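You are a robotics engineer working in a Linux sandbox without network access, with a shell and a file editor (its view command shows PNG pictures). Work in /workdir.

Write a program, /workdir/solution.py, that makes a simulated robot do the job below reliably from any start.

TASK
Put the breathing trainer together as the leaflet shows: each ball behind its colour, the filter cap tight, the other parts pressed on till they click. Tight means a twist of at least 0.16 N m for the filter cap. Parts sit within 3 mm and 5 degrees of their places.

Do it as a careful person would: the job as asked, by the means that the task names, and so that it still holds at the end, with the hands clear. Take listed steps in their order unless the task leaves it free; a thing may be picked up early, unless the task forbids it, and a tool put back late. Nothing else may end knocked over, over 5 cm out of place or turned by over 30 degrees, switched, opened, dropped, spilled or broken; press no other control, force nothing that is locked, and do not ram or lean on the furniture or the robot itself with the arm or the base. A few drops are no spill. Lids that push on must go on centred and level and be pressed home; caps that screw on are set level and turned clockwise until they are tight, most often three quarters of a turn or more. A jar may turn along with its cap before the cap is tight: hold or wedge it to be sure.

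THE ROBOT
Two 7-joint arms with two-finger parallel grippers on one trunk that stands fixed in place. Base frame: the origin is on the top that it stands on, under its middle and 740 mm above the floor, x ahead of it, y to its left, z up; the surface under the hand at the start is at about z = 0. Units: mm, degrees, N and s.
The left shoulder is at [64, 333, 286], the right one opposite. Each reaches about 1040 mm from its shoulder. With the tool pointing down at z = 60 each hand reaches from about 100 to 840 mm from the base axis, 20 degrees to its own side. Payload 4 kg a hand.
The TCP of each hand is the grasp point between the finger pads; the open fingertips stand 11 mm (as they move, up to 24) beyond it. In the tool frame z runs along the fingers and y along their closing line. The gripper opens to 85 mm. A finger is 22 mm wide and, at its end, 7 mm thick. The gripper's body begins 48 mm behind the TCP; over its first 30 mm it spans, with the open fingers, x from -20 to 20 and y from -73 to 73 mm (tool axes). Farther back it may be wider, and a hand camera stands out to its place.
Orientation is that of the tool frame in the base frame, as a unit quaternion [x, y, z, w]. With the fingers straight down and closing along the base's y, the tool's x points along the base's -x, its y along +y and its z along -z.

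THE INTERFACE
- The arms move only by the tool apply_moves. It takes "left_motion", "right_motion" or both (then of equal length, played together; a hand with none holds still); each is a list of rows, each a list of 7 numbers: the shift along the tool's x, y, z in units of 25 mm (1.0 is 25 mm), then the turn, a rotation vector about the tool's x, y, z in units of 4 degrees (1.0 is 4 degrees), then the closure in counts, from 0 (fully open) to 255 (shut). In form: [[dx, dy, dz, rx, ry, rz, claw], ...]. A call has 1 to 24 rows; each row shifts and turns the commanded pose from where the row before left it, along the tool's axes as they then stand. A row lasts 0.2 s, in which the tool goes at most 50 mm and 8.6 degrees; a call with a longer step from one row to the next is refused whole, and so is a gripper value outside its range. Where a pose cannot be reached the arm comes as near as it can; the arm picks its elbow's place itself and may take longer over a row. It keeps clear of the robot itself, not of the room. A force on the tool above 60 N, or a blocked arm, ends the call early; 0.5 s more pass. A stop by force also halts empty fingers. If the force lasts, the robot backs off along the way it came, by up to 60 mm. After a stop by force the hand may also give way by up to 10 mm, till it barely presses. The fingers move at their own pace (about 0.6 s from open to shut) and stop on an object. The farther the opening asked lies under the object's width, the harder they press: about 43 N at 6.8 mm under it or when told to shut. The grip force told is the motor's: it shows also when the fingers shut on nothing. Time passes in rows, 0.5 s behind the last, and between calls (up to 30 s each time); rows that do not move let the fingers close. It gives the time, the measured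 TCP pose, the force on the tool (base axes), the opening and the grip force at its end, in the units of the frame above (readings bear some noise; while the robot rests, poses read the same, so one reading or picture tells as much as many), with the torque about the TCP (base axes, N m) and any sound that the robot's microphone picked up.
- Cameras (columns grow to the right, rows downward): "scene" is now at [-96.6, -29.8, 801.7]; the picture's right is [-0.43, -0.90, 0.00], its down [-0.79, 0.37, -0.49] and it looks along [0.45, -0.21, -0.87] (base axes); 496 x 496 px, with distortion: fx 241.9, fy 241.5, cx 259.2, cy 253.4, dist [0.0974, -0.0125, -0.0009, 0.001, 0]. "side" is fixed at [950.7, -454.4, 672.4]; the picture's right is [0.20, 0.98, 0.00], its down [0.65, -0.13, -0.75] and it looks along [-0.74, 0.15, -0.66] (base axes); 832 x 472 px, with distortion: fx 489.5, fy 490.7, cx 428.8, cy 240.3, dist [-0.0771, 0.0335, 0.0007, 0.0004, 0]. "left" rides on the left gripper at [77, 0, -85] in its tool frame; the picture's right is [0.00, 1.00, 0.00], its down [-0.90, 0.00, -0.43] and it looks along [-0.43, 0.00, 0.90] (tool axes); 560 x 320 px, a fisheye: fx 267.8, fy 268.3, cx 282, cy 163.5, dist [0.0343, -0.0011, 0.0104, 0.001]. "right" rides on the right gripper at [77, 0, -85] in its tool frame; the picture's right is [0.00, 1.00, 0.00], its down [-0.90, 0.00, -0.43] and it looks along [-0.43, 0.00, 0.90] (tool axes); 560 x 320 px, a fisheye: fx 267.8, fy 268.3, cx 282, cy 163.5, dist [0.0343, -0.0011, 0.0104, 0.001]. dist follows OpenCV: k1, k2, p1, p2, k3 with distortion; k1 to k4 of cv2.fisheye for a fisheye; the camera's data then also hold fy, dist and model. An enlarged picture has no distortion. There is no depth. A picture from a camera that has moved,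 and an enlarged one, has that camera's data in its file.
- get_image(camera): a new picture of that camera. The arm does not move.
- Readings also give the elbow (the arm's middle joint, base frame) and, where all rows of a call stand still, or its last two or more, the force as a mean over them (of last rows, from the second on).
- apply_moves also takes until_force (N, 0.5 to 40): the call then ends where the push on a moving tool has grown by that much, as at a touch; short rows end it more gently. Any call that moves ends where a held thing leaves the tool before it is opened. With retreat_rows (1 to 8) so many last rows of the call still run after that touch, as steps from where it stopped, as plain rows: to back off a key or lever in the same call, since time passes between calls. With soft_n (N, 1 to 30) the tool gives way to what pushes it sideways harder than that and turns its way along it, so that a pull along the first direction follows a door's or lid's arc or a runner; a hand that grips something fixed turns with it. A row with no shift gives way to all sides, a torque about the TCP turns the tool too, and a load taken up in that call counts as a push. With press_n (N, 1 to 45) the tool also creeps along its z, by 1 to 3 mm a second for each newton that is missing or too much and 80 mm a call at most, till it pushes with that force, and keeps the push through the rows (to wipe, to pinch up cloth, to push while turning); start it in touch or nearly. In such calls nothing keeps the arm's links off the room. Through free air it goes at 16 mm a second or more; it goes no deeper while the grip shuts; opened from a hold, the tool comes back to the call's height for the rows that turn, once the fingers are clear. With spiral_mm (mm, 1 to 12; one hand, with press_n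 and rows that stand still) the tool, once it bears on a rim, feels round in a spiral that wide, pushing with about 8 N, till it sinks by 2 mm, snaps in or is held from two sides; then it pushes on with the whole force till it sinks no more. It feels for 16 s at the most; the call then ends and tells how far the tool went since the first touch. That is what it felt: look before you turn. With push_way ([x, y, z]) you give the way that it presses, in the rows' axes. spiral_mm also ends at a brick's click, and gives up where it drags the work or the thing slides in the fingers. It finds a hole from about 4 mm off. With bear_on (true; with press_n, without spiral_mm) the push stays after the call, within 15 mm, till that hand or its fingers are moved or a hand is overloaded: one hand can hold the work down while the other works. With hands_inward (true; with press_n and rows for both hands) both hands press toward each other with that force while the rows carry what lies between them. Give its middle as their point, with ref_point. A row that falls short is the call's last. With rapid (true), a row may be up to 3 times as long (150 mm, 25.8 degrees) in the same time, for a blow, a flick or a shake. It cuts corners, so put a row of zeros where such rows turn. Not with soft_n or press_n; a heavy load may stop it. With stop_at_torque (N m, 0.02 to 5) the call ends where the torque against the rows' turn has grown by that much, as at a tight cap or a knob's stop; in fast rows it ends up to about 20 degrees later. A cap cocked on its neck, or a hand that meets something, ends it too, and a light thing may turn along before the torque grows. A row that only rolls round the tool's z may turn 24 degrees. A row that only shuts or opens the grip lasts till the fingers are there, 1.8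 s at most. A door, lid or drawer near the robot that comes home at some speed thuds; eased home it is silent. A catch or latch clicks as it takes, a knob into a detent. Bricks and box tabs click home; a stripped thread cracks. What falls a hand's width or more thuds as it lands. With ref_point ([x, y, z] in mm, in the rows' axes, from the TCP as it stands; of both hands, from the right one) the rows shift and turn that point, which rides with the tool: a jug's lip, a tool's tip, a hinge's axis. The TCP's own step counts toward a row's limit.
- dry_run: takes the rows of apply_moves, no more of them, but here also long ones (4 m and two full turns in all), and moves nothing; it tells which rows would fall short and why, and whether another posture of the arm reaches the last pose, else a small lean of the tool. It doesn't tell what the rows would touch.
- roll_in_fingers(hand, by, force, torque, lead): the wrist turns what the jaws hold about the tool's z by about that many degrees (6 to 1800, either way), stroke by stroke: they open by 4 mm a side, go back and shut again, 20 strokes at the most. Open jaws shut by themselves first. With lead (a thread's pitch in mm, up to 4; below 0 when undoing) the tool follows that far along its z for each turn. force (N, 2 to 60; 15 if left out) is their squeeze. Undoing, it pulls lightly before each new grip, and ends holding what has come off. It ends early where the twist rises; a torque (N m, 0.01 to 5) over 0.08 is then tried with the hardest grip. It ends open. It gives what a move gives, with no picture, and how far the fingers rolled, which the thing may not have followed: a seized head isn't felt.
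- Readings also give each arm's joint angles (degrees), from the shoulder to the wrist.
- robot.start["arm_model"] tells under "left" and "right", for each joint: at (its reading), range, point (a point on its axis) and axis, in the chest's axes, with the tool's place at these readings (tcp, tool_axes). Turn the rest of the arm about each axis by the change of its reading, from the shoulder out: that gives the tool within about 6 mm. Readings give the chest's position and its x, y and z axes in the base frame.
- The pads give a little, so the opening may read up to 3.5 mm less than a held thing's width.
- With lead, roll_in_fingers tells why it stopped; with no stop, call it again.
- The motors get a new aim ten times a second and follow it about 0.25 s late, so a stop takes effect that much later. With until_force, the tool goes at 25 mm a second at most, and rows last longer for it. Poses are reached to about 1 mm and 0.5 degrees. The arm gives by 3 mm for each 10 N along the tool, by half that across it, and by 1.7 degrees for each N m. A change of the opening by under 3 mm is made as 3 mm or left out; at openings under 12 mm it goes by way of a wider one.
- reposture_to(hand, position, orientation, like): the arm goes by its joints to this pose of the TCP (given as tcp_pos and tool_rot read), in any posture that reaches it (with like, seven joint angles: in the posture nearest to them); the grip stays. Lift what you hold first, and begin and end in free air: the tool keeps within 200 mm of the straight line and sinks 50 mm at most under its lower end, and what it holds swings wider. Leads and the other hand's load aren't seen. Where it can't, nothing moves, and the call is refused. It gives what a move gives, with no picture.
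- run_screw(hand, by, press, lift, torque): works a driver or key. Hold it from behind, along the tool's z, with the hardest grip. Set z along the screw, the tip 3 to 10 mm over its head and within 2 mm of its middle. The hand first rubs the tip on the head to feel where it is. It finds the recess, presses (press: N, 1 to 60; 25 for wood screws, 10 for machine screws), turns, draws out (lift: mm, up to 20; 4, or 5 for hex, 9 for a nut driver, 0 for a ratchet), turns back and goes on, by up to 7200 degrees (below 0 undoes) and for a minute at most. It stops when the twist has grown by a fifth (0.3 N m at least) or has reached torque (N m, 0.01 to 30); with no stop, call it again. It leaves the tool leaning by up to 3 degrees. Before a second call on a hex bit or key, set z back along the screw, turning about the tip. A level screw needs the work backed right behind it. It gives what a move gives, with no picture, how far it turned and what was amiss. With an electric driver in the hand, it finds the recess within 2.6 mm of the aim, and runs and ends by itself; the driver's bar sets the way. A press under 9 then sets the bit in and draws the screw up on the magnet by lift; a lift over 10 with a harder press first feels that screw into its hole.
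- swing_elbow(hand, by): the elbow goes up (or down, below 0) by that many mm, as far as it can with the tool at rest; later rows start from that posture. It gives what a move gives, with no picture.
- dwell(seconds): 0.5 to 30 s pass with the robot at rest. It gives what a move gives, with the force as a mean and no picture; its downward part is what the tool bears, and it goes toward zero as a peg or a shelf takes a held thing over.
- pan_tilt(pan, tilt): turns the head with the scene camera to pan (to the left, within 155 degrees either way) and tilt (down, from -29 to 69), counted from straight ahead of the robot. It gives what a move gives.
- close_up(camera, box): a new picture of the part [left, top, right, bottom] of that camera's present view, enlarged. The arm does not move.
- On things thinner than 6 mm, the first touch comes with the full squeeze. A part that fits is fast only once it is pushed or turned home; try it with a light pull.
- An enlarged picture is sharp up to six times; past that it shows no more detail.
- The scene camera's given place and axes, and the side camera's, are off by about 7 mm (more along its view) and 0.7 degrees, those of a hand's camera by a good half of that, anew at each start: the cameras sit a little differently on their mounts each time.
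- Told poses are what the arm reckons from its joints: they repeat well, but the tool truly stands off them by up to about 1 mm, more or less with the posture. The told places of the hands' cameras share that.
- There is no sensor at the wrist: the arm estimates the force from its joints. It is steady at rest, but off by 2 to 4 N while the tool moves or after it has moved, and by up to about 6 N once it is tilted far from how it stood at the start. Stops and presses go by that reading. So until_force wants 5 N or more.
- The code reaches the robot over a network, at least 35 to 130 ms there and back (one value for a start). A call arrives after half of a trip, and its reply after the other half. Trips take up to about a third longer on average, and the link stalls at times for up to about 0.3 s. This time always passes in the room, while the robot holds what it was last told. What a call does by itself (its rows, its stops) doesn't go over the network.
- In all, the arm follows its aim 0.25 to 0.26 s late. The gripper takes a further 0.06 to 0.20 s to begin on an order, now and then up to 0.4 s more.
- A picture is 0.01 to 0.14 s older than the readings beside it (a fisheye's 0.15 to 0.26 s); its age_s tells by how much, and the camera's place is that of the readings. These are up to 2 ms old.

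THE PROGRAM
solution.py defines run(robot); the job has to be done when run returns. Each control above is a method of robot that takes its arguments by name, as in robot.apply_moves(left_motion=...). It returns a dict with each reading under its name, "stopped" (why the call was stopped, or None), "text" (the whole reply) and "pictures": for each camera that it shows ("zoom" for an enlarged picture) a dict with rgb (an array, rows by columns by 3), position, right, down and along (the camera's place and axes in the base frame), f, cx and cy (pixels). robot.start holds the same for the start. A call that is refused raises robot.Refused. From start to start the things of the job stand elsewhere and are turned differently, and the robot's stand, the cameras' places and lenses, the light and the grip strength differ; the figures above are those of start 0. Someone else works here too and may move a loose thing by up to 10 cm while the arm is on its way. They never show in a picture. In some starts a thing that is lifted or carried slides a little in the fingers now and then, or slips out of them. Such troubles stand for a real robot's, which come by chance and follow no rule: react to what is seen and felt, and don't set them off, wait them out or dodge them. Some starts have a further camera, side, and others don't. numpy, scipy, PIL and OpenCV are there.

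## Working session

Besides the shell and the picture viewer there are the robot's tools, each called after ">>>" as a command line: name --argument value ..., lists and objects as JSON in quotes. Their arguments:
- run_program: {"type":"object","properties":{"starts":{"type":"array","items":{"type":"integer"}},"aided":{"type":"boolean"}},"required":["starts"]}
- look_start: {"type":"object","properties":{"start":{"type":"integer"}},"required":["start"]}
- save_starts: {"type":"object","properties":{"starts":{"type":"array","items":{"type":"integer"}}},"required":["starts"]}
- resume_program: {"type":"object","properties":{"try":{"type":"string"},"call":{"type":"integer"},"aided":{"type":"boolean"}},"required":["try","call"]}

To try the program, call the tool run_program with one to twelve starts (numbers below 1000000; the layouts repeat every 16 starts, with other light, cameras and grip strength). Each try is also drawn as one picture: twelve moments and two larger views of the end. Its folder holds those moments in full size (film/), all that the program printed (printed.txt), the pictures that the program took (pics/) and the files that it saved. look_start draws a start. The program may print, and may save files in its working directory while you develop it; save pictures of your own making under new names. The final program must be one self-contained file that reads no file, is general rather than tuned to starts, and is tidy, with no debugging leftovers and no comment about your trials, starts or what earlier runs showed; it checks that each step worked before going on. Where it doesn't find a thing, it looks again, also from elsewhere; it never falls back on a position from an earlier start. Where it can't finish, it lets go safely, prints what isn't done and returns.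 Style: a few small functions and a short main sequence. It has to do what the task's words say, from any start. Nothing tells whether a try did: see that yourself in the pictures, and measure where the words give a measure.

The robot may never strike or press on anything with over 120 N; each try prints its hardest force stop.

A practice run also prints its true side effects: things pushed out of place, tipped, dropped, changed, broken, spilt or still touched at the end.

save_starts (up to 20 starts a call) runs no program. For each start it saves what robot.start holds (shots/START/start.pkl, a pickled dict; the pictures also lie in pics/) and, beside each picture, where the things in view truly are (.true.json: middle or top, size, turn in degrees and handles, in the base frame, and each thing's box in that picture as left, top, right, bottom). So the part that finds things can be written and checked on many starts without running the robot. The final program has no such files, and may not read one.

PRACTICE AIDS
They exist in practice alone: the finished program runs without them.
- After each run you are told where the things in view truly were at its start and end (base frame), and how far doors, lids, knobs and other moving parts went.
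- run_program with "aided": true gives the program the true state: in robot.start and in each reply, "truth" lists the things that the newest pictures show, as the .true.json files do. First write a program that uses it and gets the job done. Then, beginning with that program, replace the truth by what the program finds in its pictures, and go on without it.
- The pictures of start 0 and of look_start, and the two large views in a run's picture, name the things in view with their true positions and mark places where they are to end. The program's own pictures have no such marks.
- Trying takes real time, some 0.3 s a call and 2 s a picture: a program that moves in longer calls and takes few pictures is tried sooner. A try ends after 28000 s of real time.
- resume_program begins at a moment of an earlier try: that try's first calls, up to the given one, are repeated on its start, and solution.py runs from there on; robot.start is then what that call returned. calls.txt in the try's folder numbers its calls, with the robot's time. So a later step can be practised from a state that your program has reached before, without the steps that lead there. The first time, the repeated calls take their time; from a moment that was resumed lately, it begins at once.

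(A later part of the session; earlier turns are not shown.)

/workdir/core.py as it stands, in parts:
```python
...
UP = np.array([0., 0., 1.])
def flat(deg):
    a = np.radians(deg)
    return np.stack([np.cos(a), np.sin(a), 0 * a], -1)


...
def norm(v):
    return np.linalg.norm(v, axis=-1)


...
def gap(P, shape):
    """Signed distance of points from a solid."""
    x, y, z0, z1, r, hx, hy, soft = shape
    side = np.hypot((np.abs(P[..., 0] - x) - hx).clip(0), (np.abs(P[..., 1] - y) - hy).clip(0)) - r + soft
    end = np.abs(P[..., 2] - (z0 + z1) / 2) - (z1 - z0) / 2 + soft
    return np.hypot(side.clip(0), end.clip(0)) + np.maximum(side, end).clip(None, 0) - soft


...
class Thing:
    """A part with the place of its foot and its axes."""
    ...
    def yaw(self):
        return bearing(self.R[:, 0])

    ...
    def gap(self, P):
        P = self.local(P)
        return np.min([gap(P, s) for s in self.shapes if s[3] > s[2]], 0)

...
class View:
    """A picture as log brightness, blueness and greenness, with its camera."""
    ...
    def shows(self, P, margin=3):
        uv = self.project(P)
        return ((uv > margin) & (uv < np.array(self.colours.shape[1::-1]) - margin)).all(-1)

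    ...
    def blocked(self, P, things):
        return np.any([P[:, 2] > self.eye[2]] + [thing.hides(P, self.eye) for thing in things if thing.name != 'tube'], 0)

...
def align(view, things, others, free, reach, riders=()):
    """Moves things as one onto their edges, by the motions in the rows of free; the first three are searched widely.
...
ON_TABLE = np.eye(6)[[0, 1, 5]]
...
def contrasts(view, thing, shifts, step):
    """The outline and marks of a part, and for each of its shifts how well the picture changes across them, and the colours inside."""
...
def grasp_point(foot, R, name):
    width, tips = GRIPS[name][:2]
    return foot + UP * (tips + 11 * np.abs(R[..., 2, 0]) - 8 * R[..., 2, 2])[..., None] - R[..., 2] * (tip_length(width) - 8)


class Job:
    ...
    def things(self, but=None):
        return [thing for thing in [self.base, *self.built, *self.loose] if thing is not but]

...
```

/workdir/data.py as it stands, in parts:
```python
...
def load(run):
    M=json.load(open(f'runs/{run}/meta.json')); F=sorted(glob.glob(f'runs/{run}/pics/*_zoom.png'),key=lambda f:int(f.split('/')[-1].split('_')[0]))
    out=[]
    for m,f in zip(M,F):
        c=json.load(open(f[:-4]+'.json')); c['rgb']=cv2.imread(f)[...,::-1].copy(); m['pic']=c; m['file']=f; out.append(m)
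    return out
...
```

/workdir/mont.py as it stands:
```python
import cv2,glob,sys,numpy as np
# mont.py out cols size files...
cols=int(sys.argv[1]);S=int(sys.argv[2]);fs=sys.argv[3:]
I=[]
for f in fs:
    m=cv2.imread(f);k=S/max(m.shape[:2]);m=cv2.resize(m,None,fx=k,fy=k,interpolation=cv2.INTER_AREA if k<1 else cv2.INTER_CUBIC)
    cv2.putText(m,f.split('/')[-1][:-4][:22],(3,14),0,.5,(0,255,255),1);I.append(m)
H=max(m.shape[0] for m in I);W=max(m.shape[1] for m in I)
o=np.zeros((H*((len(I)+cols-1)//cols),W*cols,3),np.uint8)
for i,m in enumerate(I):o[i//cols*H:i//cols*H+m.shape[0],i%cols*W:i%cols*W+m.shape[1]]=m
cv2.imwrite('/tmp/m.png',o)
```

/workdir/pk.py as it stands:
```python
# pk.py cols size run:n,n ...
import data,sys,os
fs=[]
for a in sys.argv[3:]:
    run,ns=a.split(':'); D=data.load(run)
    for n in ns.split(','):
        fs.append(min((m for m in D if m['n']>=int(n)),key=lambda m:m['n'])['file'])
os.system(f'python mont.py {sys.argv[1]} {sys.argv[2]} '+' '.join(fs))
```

View /tmp/m.png

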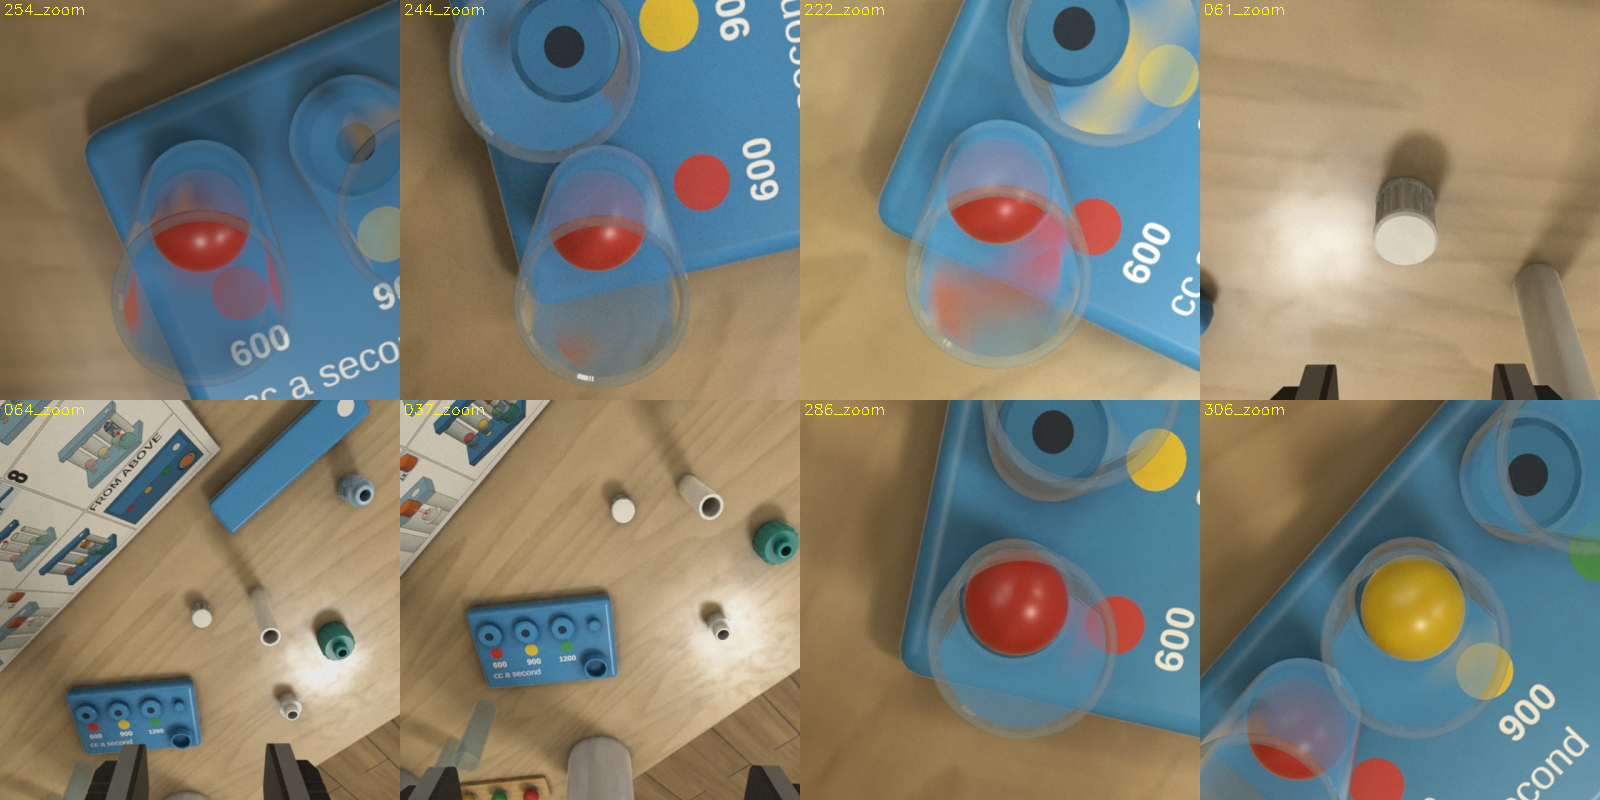

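```bash
cd /workdir && python pk.py 4 400 014_start20:110,114,122,229,242,248,256,259,264,276,279,282 && cp /tmp/m.png /tmp/m1.png && python mont.py 2 800 runs/014_start22/film/$(ls runs/014_start22/film | sed -n 7p) runs/014_start21/film/$(ls runs/014_start21/film | sed -n 11p) $(ls shots/{0,4}/pics/*side.png shots/{1,2}/pics/*side.png 2>/dev/null | head -2); ls runs/014_start22/film; head -5 runs/014_start21/calls.txt | cut -c1-300; python - <<'E'
import pickle,numpy as np
for i in range(16):
    s=pickle.load(open(f'/workdir/shots/{i}/start.pkl','rb'))
    print(i,s['left_tcp_pos'],s['left_tool_rot'],np.round(s['left_joint angles']).astype(int),s['right_tcp_pos'],np.round(s['right_joint angles']).astype(int))
m=s['arm_model']['right']; print(m if not isinstance(m,dict) else {k:v for k,v in m.items()})
E
```

```text
00_0s.png
01_24s.png
02_42s.png
03_55s.png
04_79s.png
05_101s.png
06_129s.png
07_148s.png
08_167s.png
09_187s.png
10_226s.png
11_238s.png
1 0.1 s close_up
2 18.9 s apply_moves
3 24.2 s apply_moves
4 25.0 s apply_moves
5 25.1 s close_up
0 [375.3, -26.5, 272.3] [0.0, 1.0, 0.0, 0.0] [ 51  24   3  82  -2  74 133] [407.2, -456.2, 306.5] [  35   16   71   98  -16   77 -141]
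1 [543.5, -4.7, 300.0] [0.0, 1.0, 0.0, 0.0] [ 28  42 -18  48  12  91 139] [435.8, -460.8, 314.6] [  24   17   58   92  -15   79 -144]
2 [457.2, -46.2, 249.0] [0.0, 1.0, 0.0, 0.0] [ 43  35  -1  68   1  77 136] [475.3, -583.4, 253.0] [ -15   28   26   83  -12   73 -138]
3 [373.3, -50.7, 244.3] [0.0, 1.0, -0.001, 0.001] [ 43  28 -11  81   6  71 125] [164.5, -653.6, 331.0] [ -96    6  -26   97    2   78 -111]
4 [428.4, 457.2, 278.8] [-0.002, 1.0, 0.0, 0.0] [  -2   13   22   98   -5   70 -155] [371.8, 63.4, 309.1] [ 53  27   2  71  -1  82 129]
5 [542.9, -26.8, 315.5] [0.0, 1.0, -0.001, 0.0] [ 37  43   2  41  -2  96 144] [432.7, -455.0, 322.0] [  25   16   58   92  -14   80 -146]
6 [543.1, -21.0, 304.3] [0.0, 1.0, 0.0, 0.0] [ 30  43 -17  44  12  94 138] [429.9, -594.7, 291.5] [ -20   21   22   84   -8   76 -136]
7 [542.4, -21.1, 283.1] [0.001, 1.0, 0.001, -0.001] [ 33  42  -6  48   4  89 142] [426.8, -558.4, 314.7] [ -12   18   28   85   -9   79 -139]
8 [373.6, -48.8, 278.3] [-0.001, 1.0, 0.0, 0.0] [ 50  26   0  78   0  76 130] [469.1, -553.0, 338.9] [  -1   25   45   75  -17   87 -136]
9 [451.9, -83.6, 299.4] [0.0, 1.0, 0.0, 0.0] [ 48  37   3  55  -2  88 135] [422.0, -622.7, 304.5] [ -24   22   23   80   -9   79 -133]
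10 [375.4, -33.3, 348.9] [-0.001, 1.0, 0.0, 0.0] [ 50  23   1  69   0  88 132] [409.9, -474.2, 278.6] [  11   13   42  100   -9   70 -147]
11 [376.4, -5.7, 264.4] [0.0, 1.0, -0.001, 0.0] [ 30  25 -24  85  10  72 124] [431.3, -617.1, 242.1] [ -26   25   18   87   -8   69 -135]
12 [452.0, -84.8, 243.5] [0.0, 1.0, -0.001, 0.0] [ 34  41 -28  62  18  80 122] [457.1, -504.9, 242.0] [   4   23   40   95  -16   68 -140]
13 [540.6, -60.1, 319.5] [0.0, 1.0, 0.0, 0.001] [ 39  48  -1  32   1 101 141] [479.4, -579.8, 264.1] [ -14   28   28   81  -13   75 -138]
14 [453.1, -77.9, 350.4] [0.001, 1.0, 0.001, 0.0] [ 46  37   0  46   0  97 134] [429.2, -457.0, 253.2] [  27   21   62  102  -20   69 -138]
15 [374.7, -30.4, 262.4] [0.001, 1.0, 0.0, 0.0] [ 46  25  -5  82   2  72 130] [386.1, -483.0, 304.8] [  14    9   46  100   -7   74 -146]
{'at': [13.65, 9.09, 45.89, 99.52, -6.76, 74.16, -146.27], 'range': [[-175.0, 175.0], [-126.0, 126.0], [-175.0, 175.0], [2.0, 145.0], [-175.0, 175.0], [-117.0, 117.0], [-175.0, 175.0]], 'point': [[60.0, -330.0, -128.3], [61.3, -335.2, 0.0], [95.1, -333.6, 207.8], [130.7, -320.3, 414.8], [300.9, -426.3, 357.4], [385.8, -482.8, 328.6], [386.0, -482.8, 161.2]], 'axis': [[0.0, 0.0, 1.0], [-0.236, 0.9717, 0.0], [-0.1536, -0.0373, -0.9874], [0.5247, 0.8437, -0.1135], [-0.8004, 0.5344, 0.2718], [0.5552, 0.8317, -0.0002], [-0.001, 0.0009, 1.0]], 'slides': [False, False, False, False, False, False, False], 'tcp': [386.2, -482.9, 19.1], 'tool_axes': [[-1.0, 0.0, -0.001], [0.0, 1.0, -0.0009], [0.001, -0.0009, -1.0]]}
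```

View /tmp/m1.png

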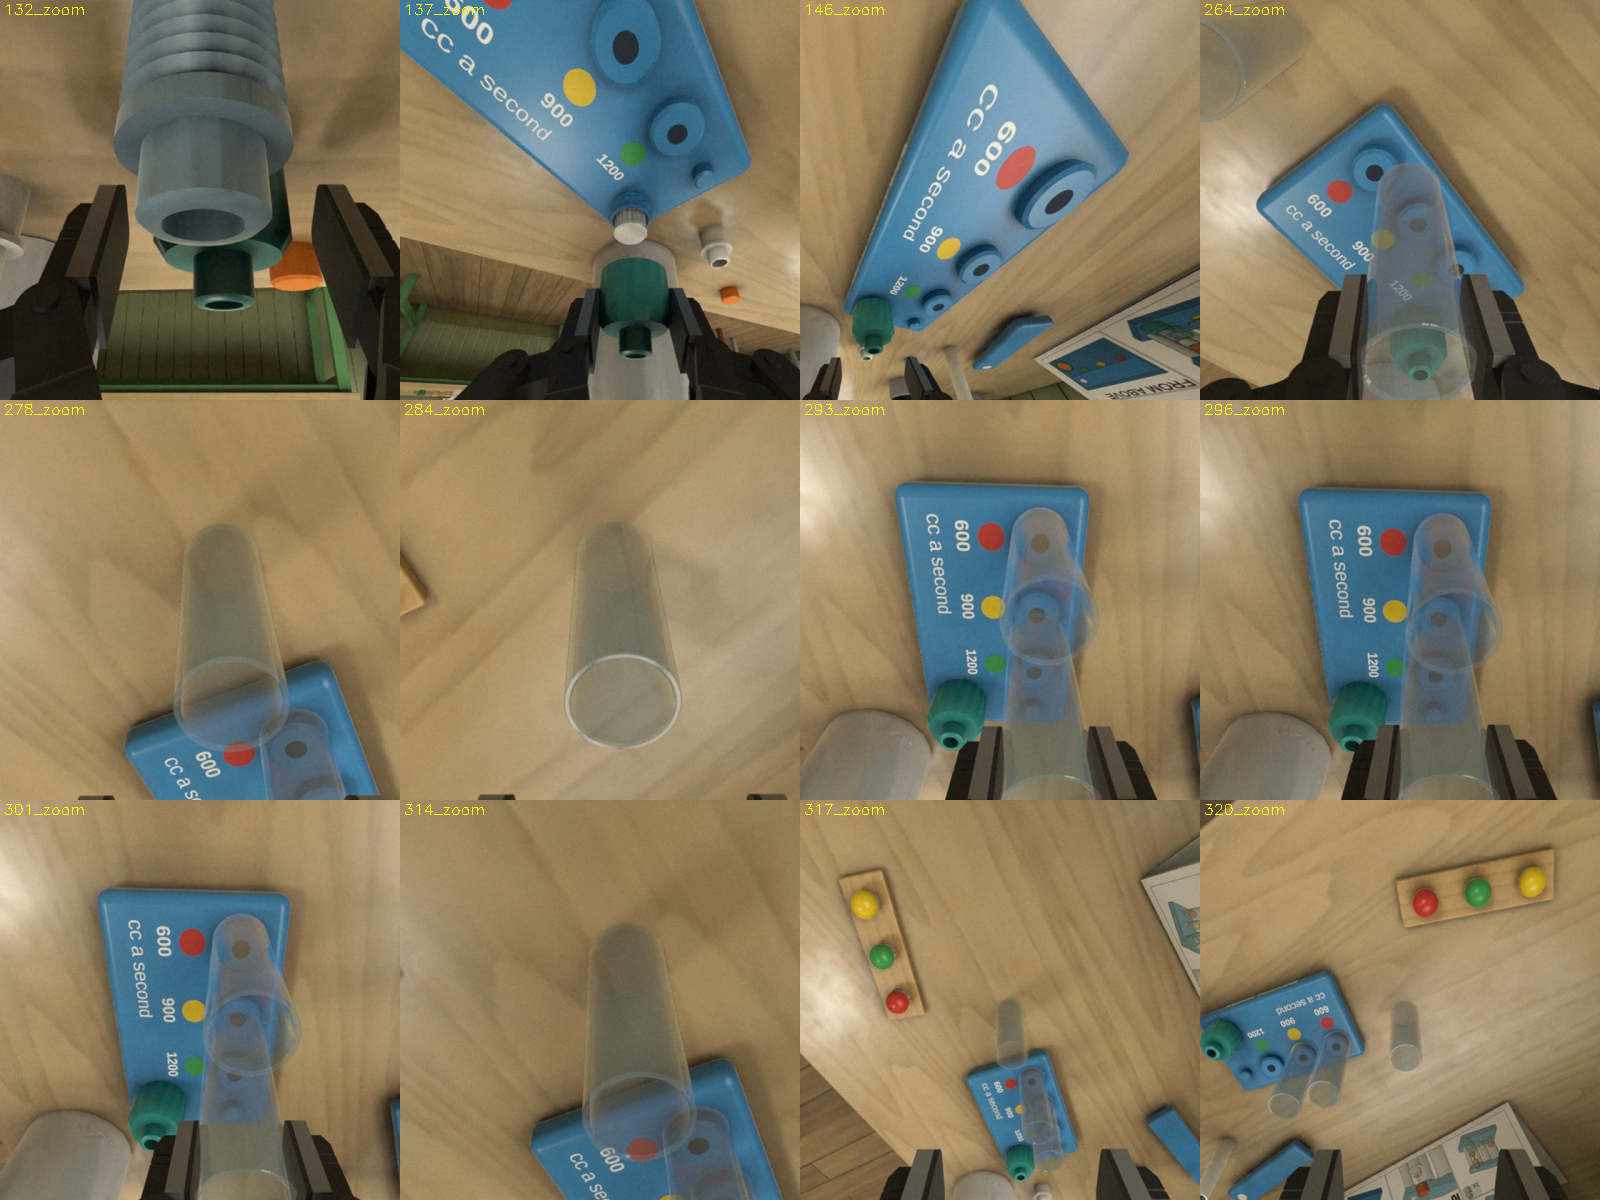

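View /tmp/m.png

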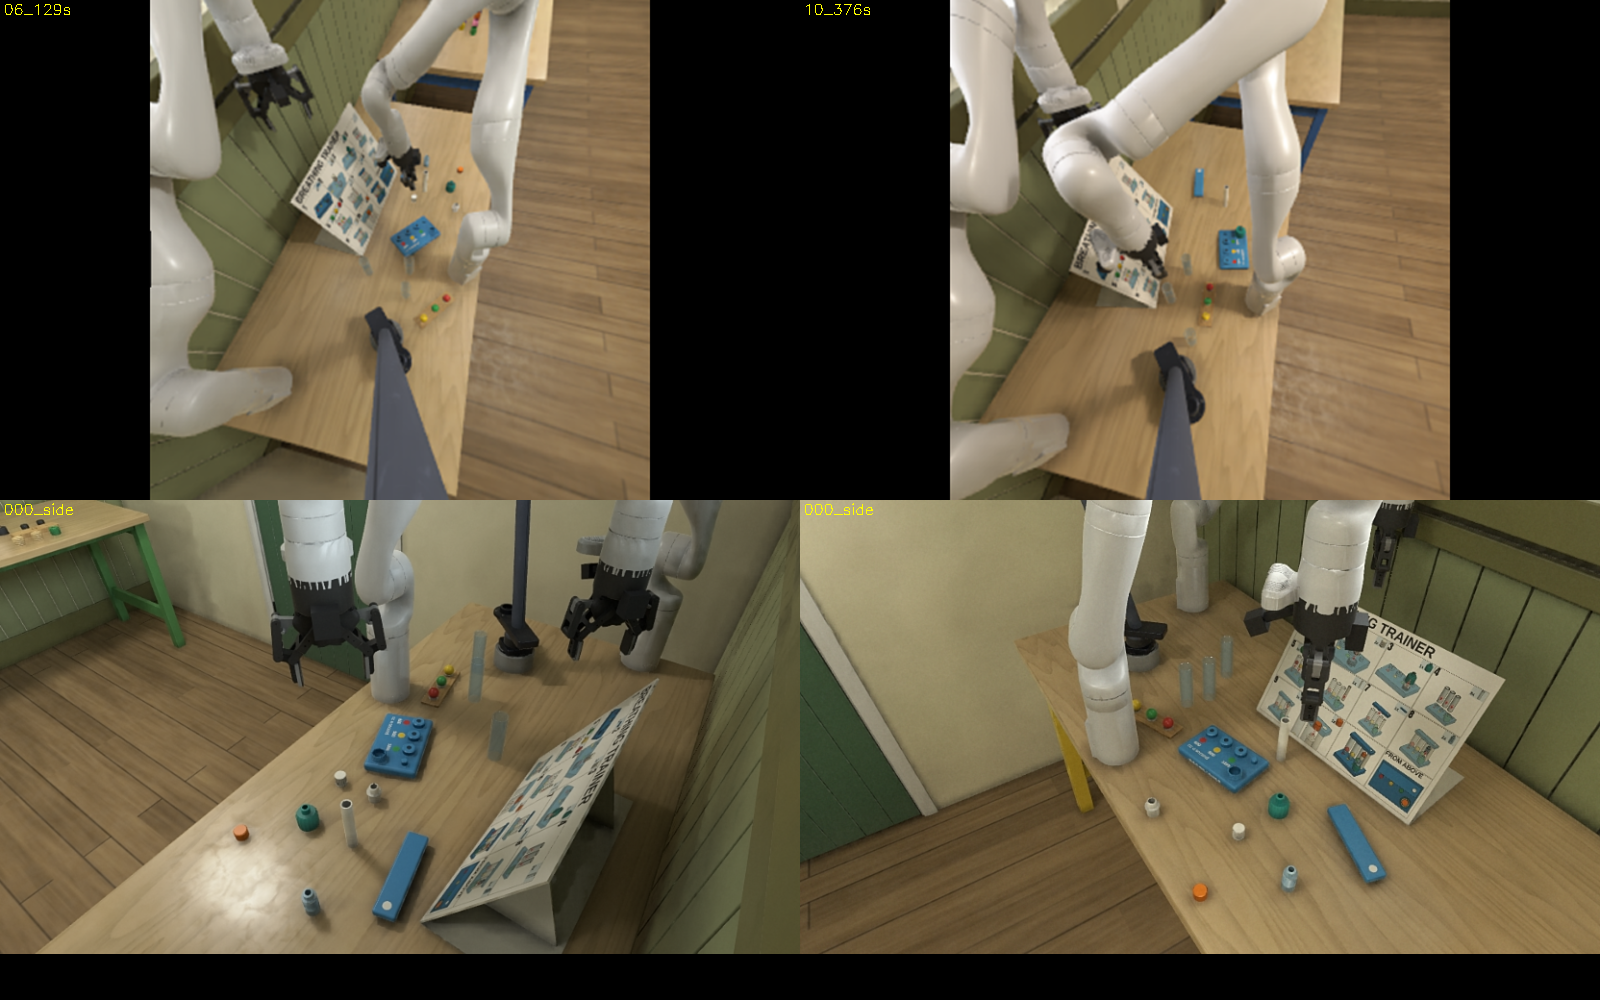

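```bash
cd /workdir && cat > /tmp/t3.py <<'E'
import sys; sys.path.insert(0,'/workdir')
import data,pickle,numpy as np,glob
from core import *
from multiprocessing import Pool
class H(Hand):
    def __init__(s,m): s.p,s.R,s.width=np.array(m['p']),np.array(m['R']),m['w']
def f(run):
    D=data.load(run); out=[]; rng=np.random.default_rng(0); seen=set()
    for m in D:
        if not m.get('R') or not m['truth'] or m['p'][2]>200 or m['tag']=='start' or not any(m['mount']): continue
        v=View(m['pic'],np.array(m['R']),np.array(m['mount'])); h=H(m)
        A=data.things(m['truth'])
        T=[t for t in A if t.name==m['tag'] and t.p[2]<12 and norm((t.p-m['p'])[:2])<25]
        for t in T:
            key=(t.name,tuple((t.p//10)),int(m['p'][2]-grasp_point(t.p,h.R,t.name)[2]>30))
            if key in seen: continue
            seen.add(key)
            oth=[u for u in A if u is not t]+[h]
            free=ON_TABLE[:2+(t.name=='bridge')]*5
            u=Thing(t.name,t.p+[*rng.normal(0,2,2),0],t.yaw())
            q=align(v,[u],oth,free,8); e=norm((u.p-t.p)[:2])
            fq=[]
            for a in range(0,360,45):
                w=Thing(t.name,t.p+flat(a)*(45 if t.name!='bridge' else 70),t.yaw())
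                if min(o.gap(w.p+UP*10) for o in A)>20 and v.shows(w.p): fq.append(align(v,[w],oth,free,8))
            P,N,_,hits,ins=contrasts(v,u,np.zeros((1,3)),2); sh=v.shows(P)&~v.blocked(P+2*N,oth)&~v.blocked(P-2*N,oth)
            out.append((t.name,run,m['n'],key[2],q,e,max(fq+[0]),hits[0,sh].mean()))
    return out
R=sum(Pool(2).map(f,[r[5:] for r in glob.glob('runs/01[34]*')]),[])
for r in sorted(R): print('%-11s %s #%d hi%d q%.2f err%.1f false%.2f  conf%.2f'%r)
E
python /tmp/t3.py > /tmp/t3.out; awk '{print}' /tmp/t3.out | grep -E "q0.[0-5]|false0.[3-9]|err[3-9]"; wc -l /tmp/t3.out
```

```text
bridge      014_start18 #250 hi1 q0.85 err1.2 false0.43  conf0.98
bridge      014_start18 #254 hi0 q0.78 err1.1 false0.51  conf0.97
connector   013_start17 #326 hi0 q0.79 err0.6 false0.90  conf0.76
connector   014_start18 #272 hi0 q0.90 err0.9 false0.90  conf0.82
dust cap    013_start17 #367 hi0 q0.86 err0.8 false0.81  conf0.95
dust cap    014_start18 #306 hi0 q0.86 err1.4 false0.72  conf0.94
filter      013_start17 #46 hi0 q0.80 err0.2 false0.59  conf0.85
filter      014_start20 #46 hi0 q0.53 err1.4 false0.49  conf0.87
filter      014_start25 #46 hi0 q0.83 err0.8 false0.67  conf0.84
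filter cap  013_start17 #61 hi0 q0.71 err1.1 false0.31  conf0.95
filter cap  014_start16 #83 hi0 q0.68 err1.5 false0.42  conf0.94
filter cap  014_start18 #61 hi0 q0.69 err1.6 false0.45  conf0.94
filter cap  014_start20 #110 hi0 q0.57 err3.4 false0.33  conf0.80
filter cap  014_start24 #76 hi1 q0.59 err1.2 false0.15  conf0.93
green ball  013_start17 #271 hi1 q0.92 err0.4 false0.44  conf0.85
green ball  013_start17 #275 hi0 q0.87 err1.4 false0.50  conf0.62
green ball  014_start18 #215 hi1 q0.95 err0.2 false0.37  conf0.87
green ball  014_start18 #219 hi0 q0.92 err1.3 false0.46  conf0.70
mouthpiece  014_start18 #289 hi0 q0.69 err1.1 false0.48  conf0.88
pipe        013_start17 #293 hi0 q0.76 err0.7 false0.49  conf0.59
pipe        014_start18 #237 hi0 q0.83 err0.4 false0.57  conf0.58
red ball    013_start17 #239 hi0 q0.87 err1.6 false0.35  conf0.82
red ball    014_start16 #210 hi0 q0.72 err1.8 false0.42  conf0.84
red ball    014_start18 #185 hi0 q0.79 err1.5 false0.32  conf0.87
tube        013_start17 #114 hi1 q0.67 err0.9 false0.33  conf0.72
tube        013_start17 #121 hi0 q0.61 err0.8 false0.36  conf0.49
tube        013_start17 #144 hi1 q0.56 err1.1 false0.17  conf0.70
tube        013_start17 #148 hi0 q0.54 err1.3 false0.37  conf0.56
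tube        013_start17 #197 hi0 q0.65 err1.4 false0.40  conf0.73
tube        014_start16 #136 hi1 q0.58 err0.6 false0.17  conf0.92
tube        014_start16 #143 hi0 q0.49 err1.5 false0.31  conf0.84
tube        014_start16 #164 hi0 q0.60 err0.7 false0.34  conf0.75
tube        014_start16 #190 hi0 q0.61 err1.3 false0.37  conf0.57
tube        014_start18 #113 hi1 q0.80 err0.2 false0.31  conf0.93
tube        014_start18 #117 hi0 q0.77 err0.4 false0.51  conf0.82
tube        014_start18 #144 hi0 q0.76 err0.4 false0.42  conf0.96
tube        014_start18 #168 hi0 q0.80 err0.4 false0.46  conf0.71
tube        014_start20 #218 hi1 q0.47 err0.5 false0.24  conf0.78
tube        014_start20 #225 hi0 q0.39 err1.6 false0.30  conf0.68
tube        014_start20 #242 hi1 q0.41 err0.2 false0.23  conf0.39
tube        014_start20 #245 hi1 q0.46 err1.0 false0.26  conf0.72
tube        014_start20 #252 hi0 q0.45 err1.0 false0.26  conf0.67
tube        014_start21 #148 hi1 q0.54 err0.5 false0.25  conf0.50
tube        014_start24 #136 hi1 q0.56 err1.1 false0.23  conf0.90
tube        014_start24 #140 hi0 q0.50 err2.0 false0.34  conf0.91
tube        014_start24 #157 hi1 q0.54 err1.3 false0.25  conf0.56
tube        014_start24 #161 hi0 q0.50 err2.2 false0.29  conf0.64
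tube        014_start24 #173 hi1 q0.59 err0.9 false0.28  conf0.66
tube        014_start24 #177 hi0 q0.56 err1.4 false0.35  conf0.60
tube        014_start25 #120 hi0 q0.70 err1.1 false0.44  conf0.84
tube        014_start25 #141 hi0 q0.58 err1.0 false0.34  conf0.72
tube        014_start25 #157 hi1 q0.61 err0.3 false0.30  conf0.39
tube        014_start25 #161 hi0 q0.55 err0.4 false0.37  conf0.44
yellow ball 013_start17 #257 hi0 q0.87 err1.7 false0.32  conf0.89
103 /tmp/t3.out
```

```bash
cd /workdir && python - <<'E'
s=open('/tmp/t3.py').read()
s=s.replace("def f(run):","""def cf(v,u,oth):
    P,N,_,hits,ins=contrasts(v,u,np.zeros((1,3)),2); sh=v.shows(P)&~v.blocked(P+2*N,oth)&~v.blocked(P-2*N,oth)
    return hits[0,sh].mean() if sh.sum()>4 else 0, sh.mean()
def f(run):""")
s=s.replace("fq.append(align(v,[w],oth,free,8))","qq=align(v,[w],oth,free,8); c,fr=cf(v,w,oth); fq.append((c,qq,fr))")
s=s.replace("max(fq+[0]),hits[0,sh].mean()))","*cf(v,u,oth),*max(fq+[(0,0,0)])))").replace("false%.2f  conf%.2f","conf%.2f fr%.2f | false conf%.2f q%.2f fr%.2f")
open('/tmp/t3.py','w').write(s)
E
python /tmp/t3.py > /tmp/t3.out; grep -E "[0-9] conf0.[0-5]|false conf0.[2-9]|err[3-9]|start22" /tmp/t3.out
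```

```text
connector   013_start17 #326 hi0 q0.79 err0.6 conf0.76 fr1.00 | false conf0.55 q0.90 fr0.08
connector   014_start18 #272 hi0 q0.90 err0.9 conf0.82 fr1.00 | false conf0.48 q0.90 fr0.08
filter      014_start18 #46 hi0 q0.62 err0.5 conf0.59 fr1.00 | false conf0.05 q0.11 fr0.60
filter      014_start20 #46 hi0 q0.53 err1.4 conf0.87 fr0.42 | false conf0.24 q0.20 fr0.59
filter      014_start21 #72 hi1 q0.78 err1.5 conf0.92 fr1.00 | false conf0.20 q0.17 fr1.00
filter      014_start22 #47 hi1 q0.70 err0.7 conf0.35 fr1.00 | false conf0.13 q0.10 fr1.00
filter cap  014_start18 #61 hi0 q0.69 err1.6 conf0.94 fr1.00 | false conf0.24 q0.45 fr0.13
filter cap  014_start20 #110 hi0 q0.57 err3.4 conf0.80 fr0.77 | false conf0.21 q0.32 fr0.54
green ball  013_start17 #275 hi0 q0.87 err1.4 conf0.62 fr1.00 | false conf0.39 q0.00 fr0.19
green ball  014_start18 #219 hi0 q0.92 err1.3 conf0.70 fr1.00 | false conf0.24 q0.00 fr0.19
pipe        013_start17 #293 hi0 q0.76 err0.7 conf0.59 fr1.00 | false conf0.07 q0.13 fr0.82
pipe        014_start18 #237 hi0 q0.83 err0.4 conf0.58 fr1.00 | false conf0.27 q0.51 fr0.52
red ball    013_start17 #239 hi0 q0.87 err1.6 conf0.82 fr1.00 | false conf0.37 q0.00 fr0.16
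tube        013_start17 #114 hi1 q0.67 err0.9 conf0.72 fr1.00 | false conf0.57 q0.33 fr0.56
tube        013_start17 #121 hi0 q0.61 err0.8 conf0.49 fr1.00 | false conf0.10 q0.20 fr0.52
tube        013_start17 #148 hi0 q0.54 err1.3 conf0.56 fr1.00 | false conf0.18 q0.34 fr0.52
tube        013_start17 #197 hi0 q0.65 err1.4 conf0.73 fr1.00 | false conf0.26 q0.32 fr0.52
tube        014_start16 #136 hi1 q0.58 err0.6 conf0.92 fr1.00 | false conf0.35 q0.17 fr0.60
tube        014_start16 #143 hi0 q0.49 err1.5 conf0.84 fr0.91 | false conf0.48 q0.31 fr0.52
tube        014_start16 #156 hi1 q0.64 err1.0 conf0.51 fr1.00 | false conf0.10 q0.24 fr0.93
tube        014_start16 #160 hi1 q0.62 err0.4 conf0.75 fr1.00 | false conf0.22 q0.29 fr0.49
tube        014_start16 #164 hi0 q0.60 err0.7 conf0.75 fr1.00 | false conf0.22 q0.23 fr0.57
tube        014_start16 #190 hi0 q0.61 err1.3 conf0.57 fr1.00 | false conf0.36 q0.32 fr0.52
tube        014_start18 #113 hi1 q0.80 err0.2 conf0.93 fr1.00 | false conf0.27 q0.25 fr0.60
tube        014_start18 #117 hi0 q0.77 err0.4 conf0.82 fr0.86 | false conf0.39 q0.44 fr0.46
tube        014_start18 #144 hi0 q0.76 err0.4 conf0.96 fr0.88 | false conf0.45 q0.28 fr0.51
tube        014_start18 #164 hi1 q0.81 err0.5 conf0.74 fr1.00 | false conf0.36 q0.28 fr0.56
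tube        014_start18 #168 hi0 q0.80 err0.4 conf0.71 fr0.86 | false conf0.52 q0.40 fr0.50
tube        014_start20 #218 hi1 q0.47 err0.5 conf0.78 fr1.00 | false conf0.30 q0.15 fr0.62
tube        014_start20 #225 hi0 q0.39 err1.6 conf0.68 fr0.97 | false conf0.47 q0.19 fr0.35
tube        014_start20 #242 hi1 q0.41 err0.2 conf0.39 fr1.00 | false conf0.24 q0.23 fr0.69
tube        014_start20 #245 hi1 q0.46 err1.0 conf0.72 fr1.00 | false conf0.30 q0.18 fr0.58
tube        014_start20 #252 hi0 q0.45 err1.0 conf0.67 fr0.90 | false conf0.49 q0.24 fr0.53
tube        014_start21 #148 hi1 q0.54 err0.5 conf0.50 fr1.00 | false conf0.35 q0.08 fr0.90
tube        014_start24 #140 hi0 q0.50 err2.0 conf0.91 fr1.00 | false conf0.43 q0.28 fr0.54
tube        014_start24 #157 hi1 q0.54 err1.3 conf0.56 fr1.00 | false conf0.14 q0.17 fr0.73
tube        014_start24 #161 hi0 q0.50 err2.2 conf0.64 fr1.00 | false conf0.36 q0.29 fr0.53
tube        014_start24 #177 hi0 q0.56 err1.4 conf0.60 fr1.00 | false conf0.43 q0.31 fr0.54
tube        014_start25 #113 hi1 q0.70 err0.6 conf0.97 fr1.00 | false conf0.33 q0.17 fr0.72
tube        014_start25 #120 hi0 q0.70 err1.1 conf0.84 fr1.00 | false conf0.37 q0.38 fr0.51
tube        014_start25 #137 hi1 q0.64 err0.8 conf0.79 fr1.00 | false conf0.35 q0.18 fr0.81
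tube        014_start25 #141 hi0 q0.58 err1.0 conf0.72 fr1.00 | false conf0.35 q0.22 fr0.37
tube        014_start25 #157 hi1 q0.61 err0.3 conf0.39 fr1.00 | false conf0.04 q0.12 fr0.81
tube        014_start25 #161 hi0 q0.55 err0.4 conf0.44 fr1.00 | false conf0.32 q0.25 fr0.34
```

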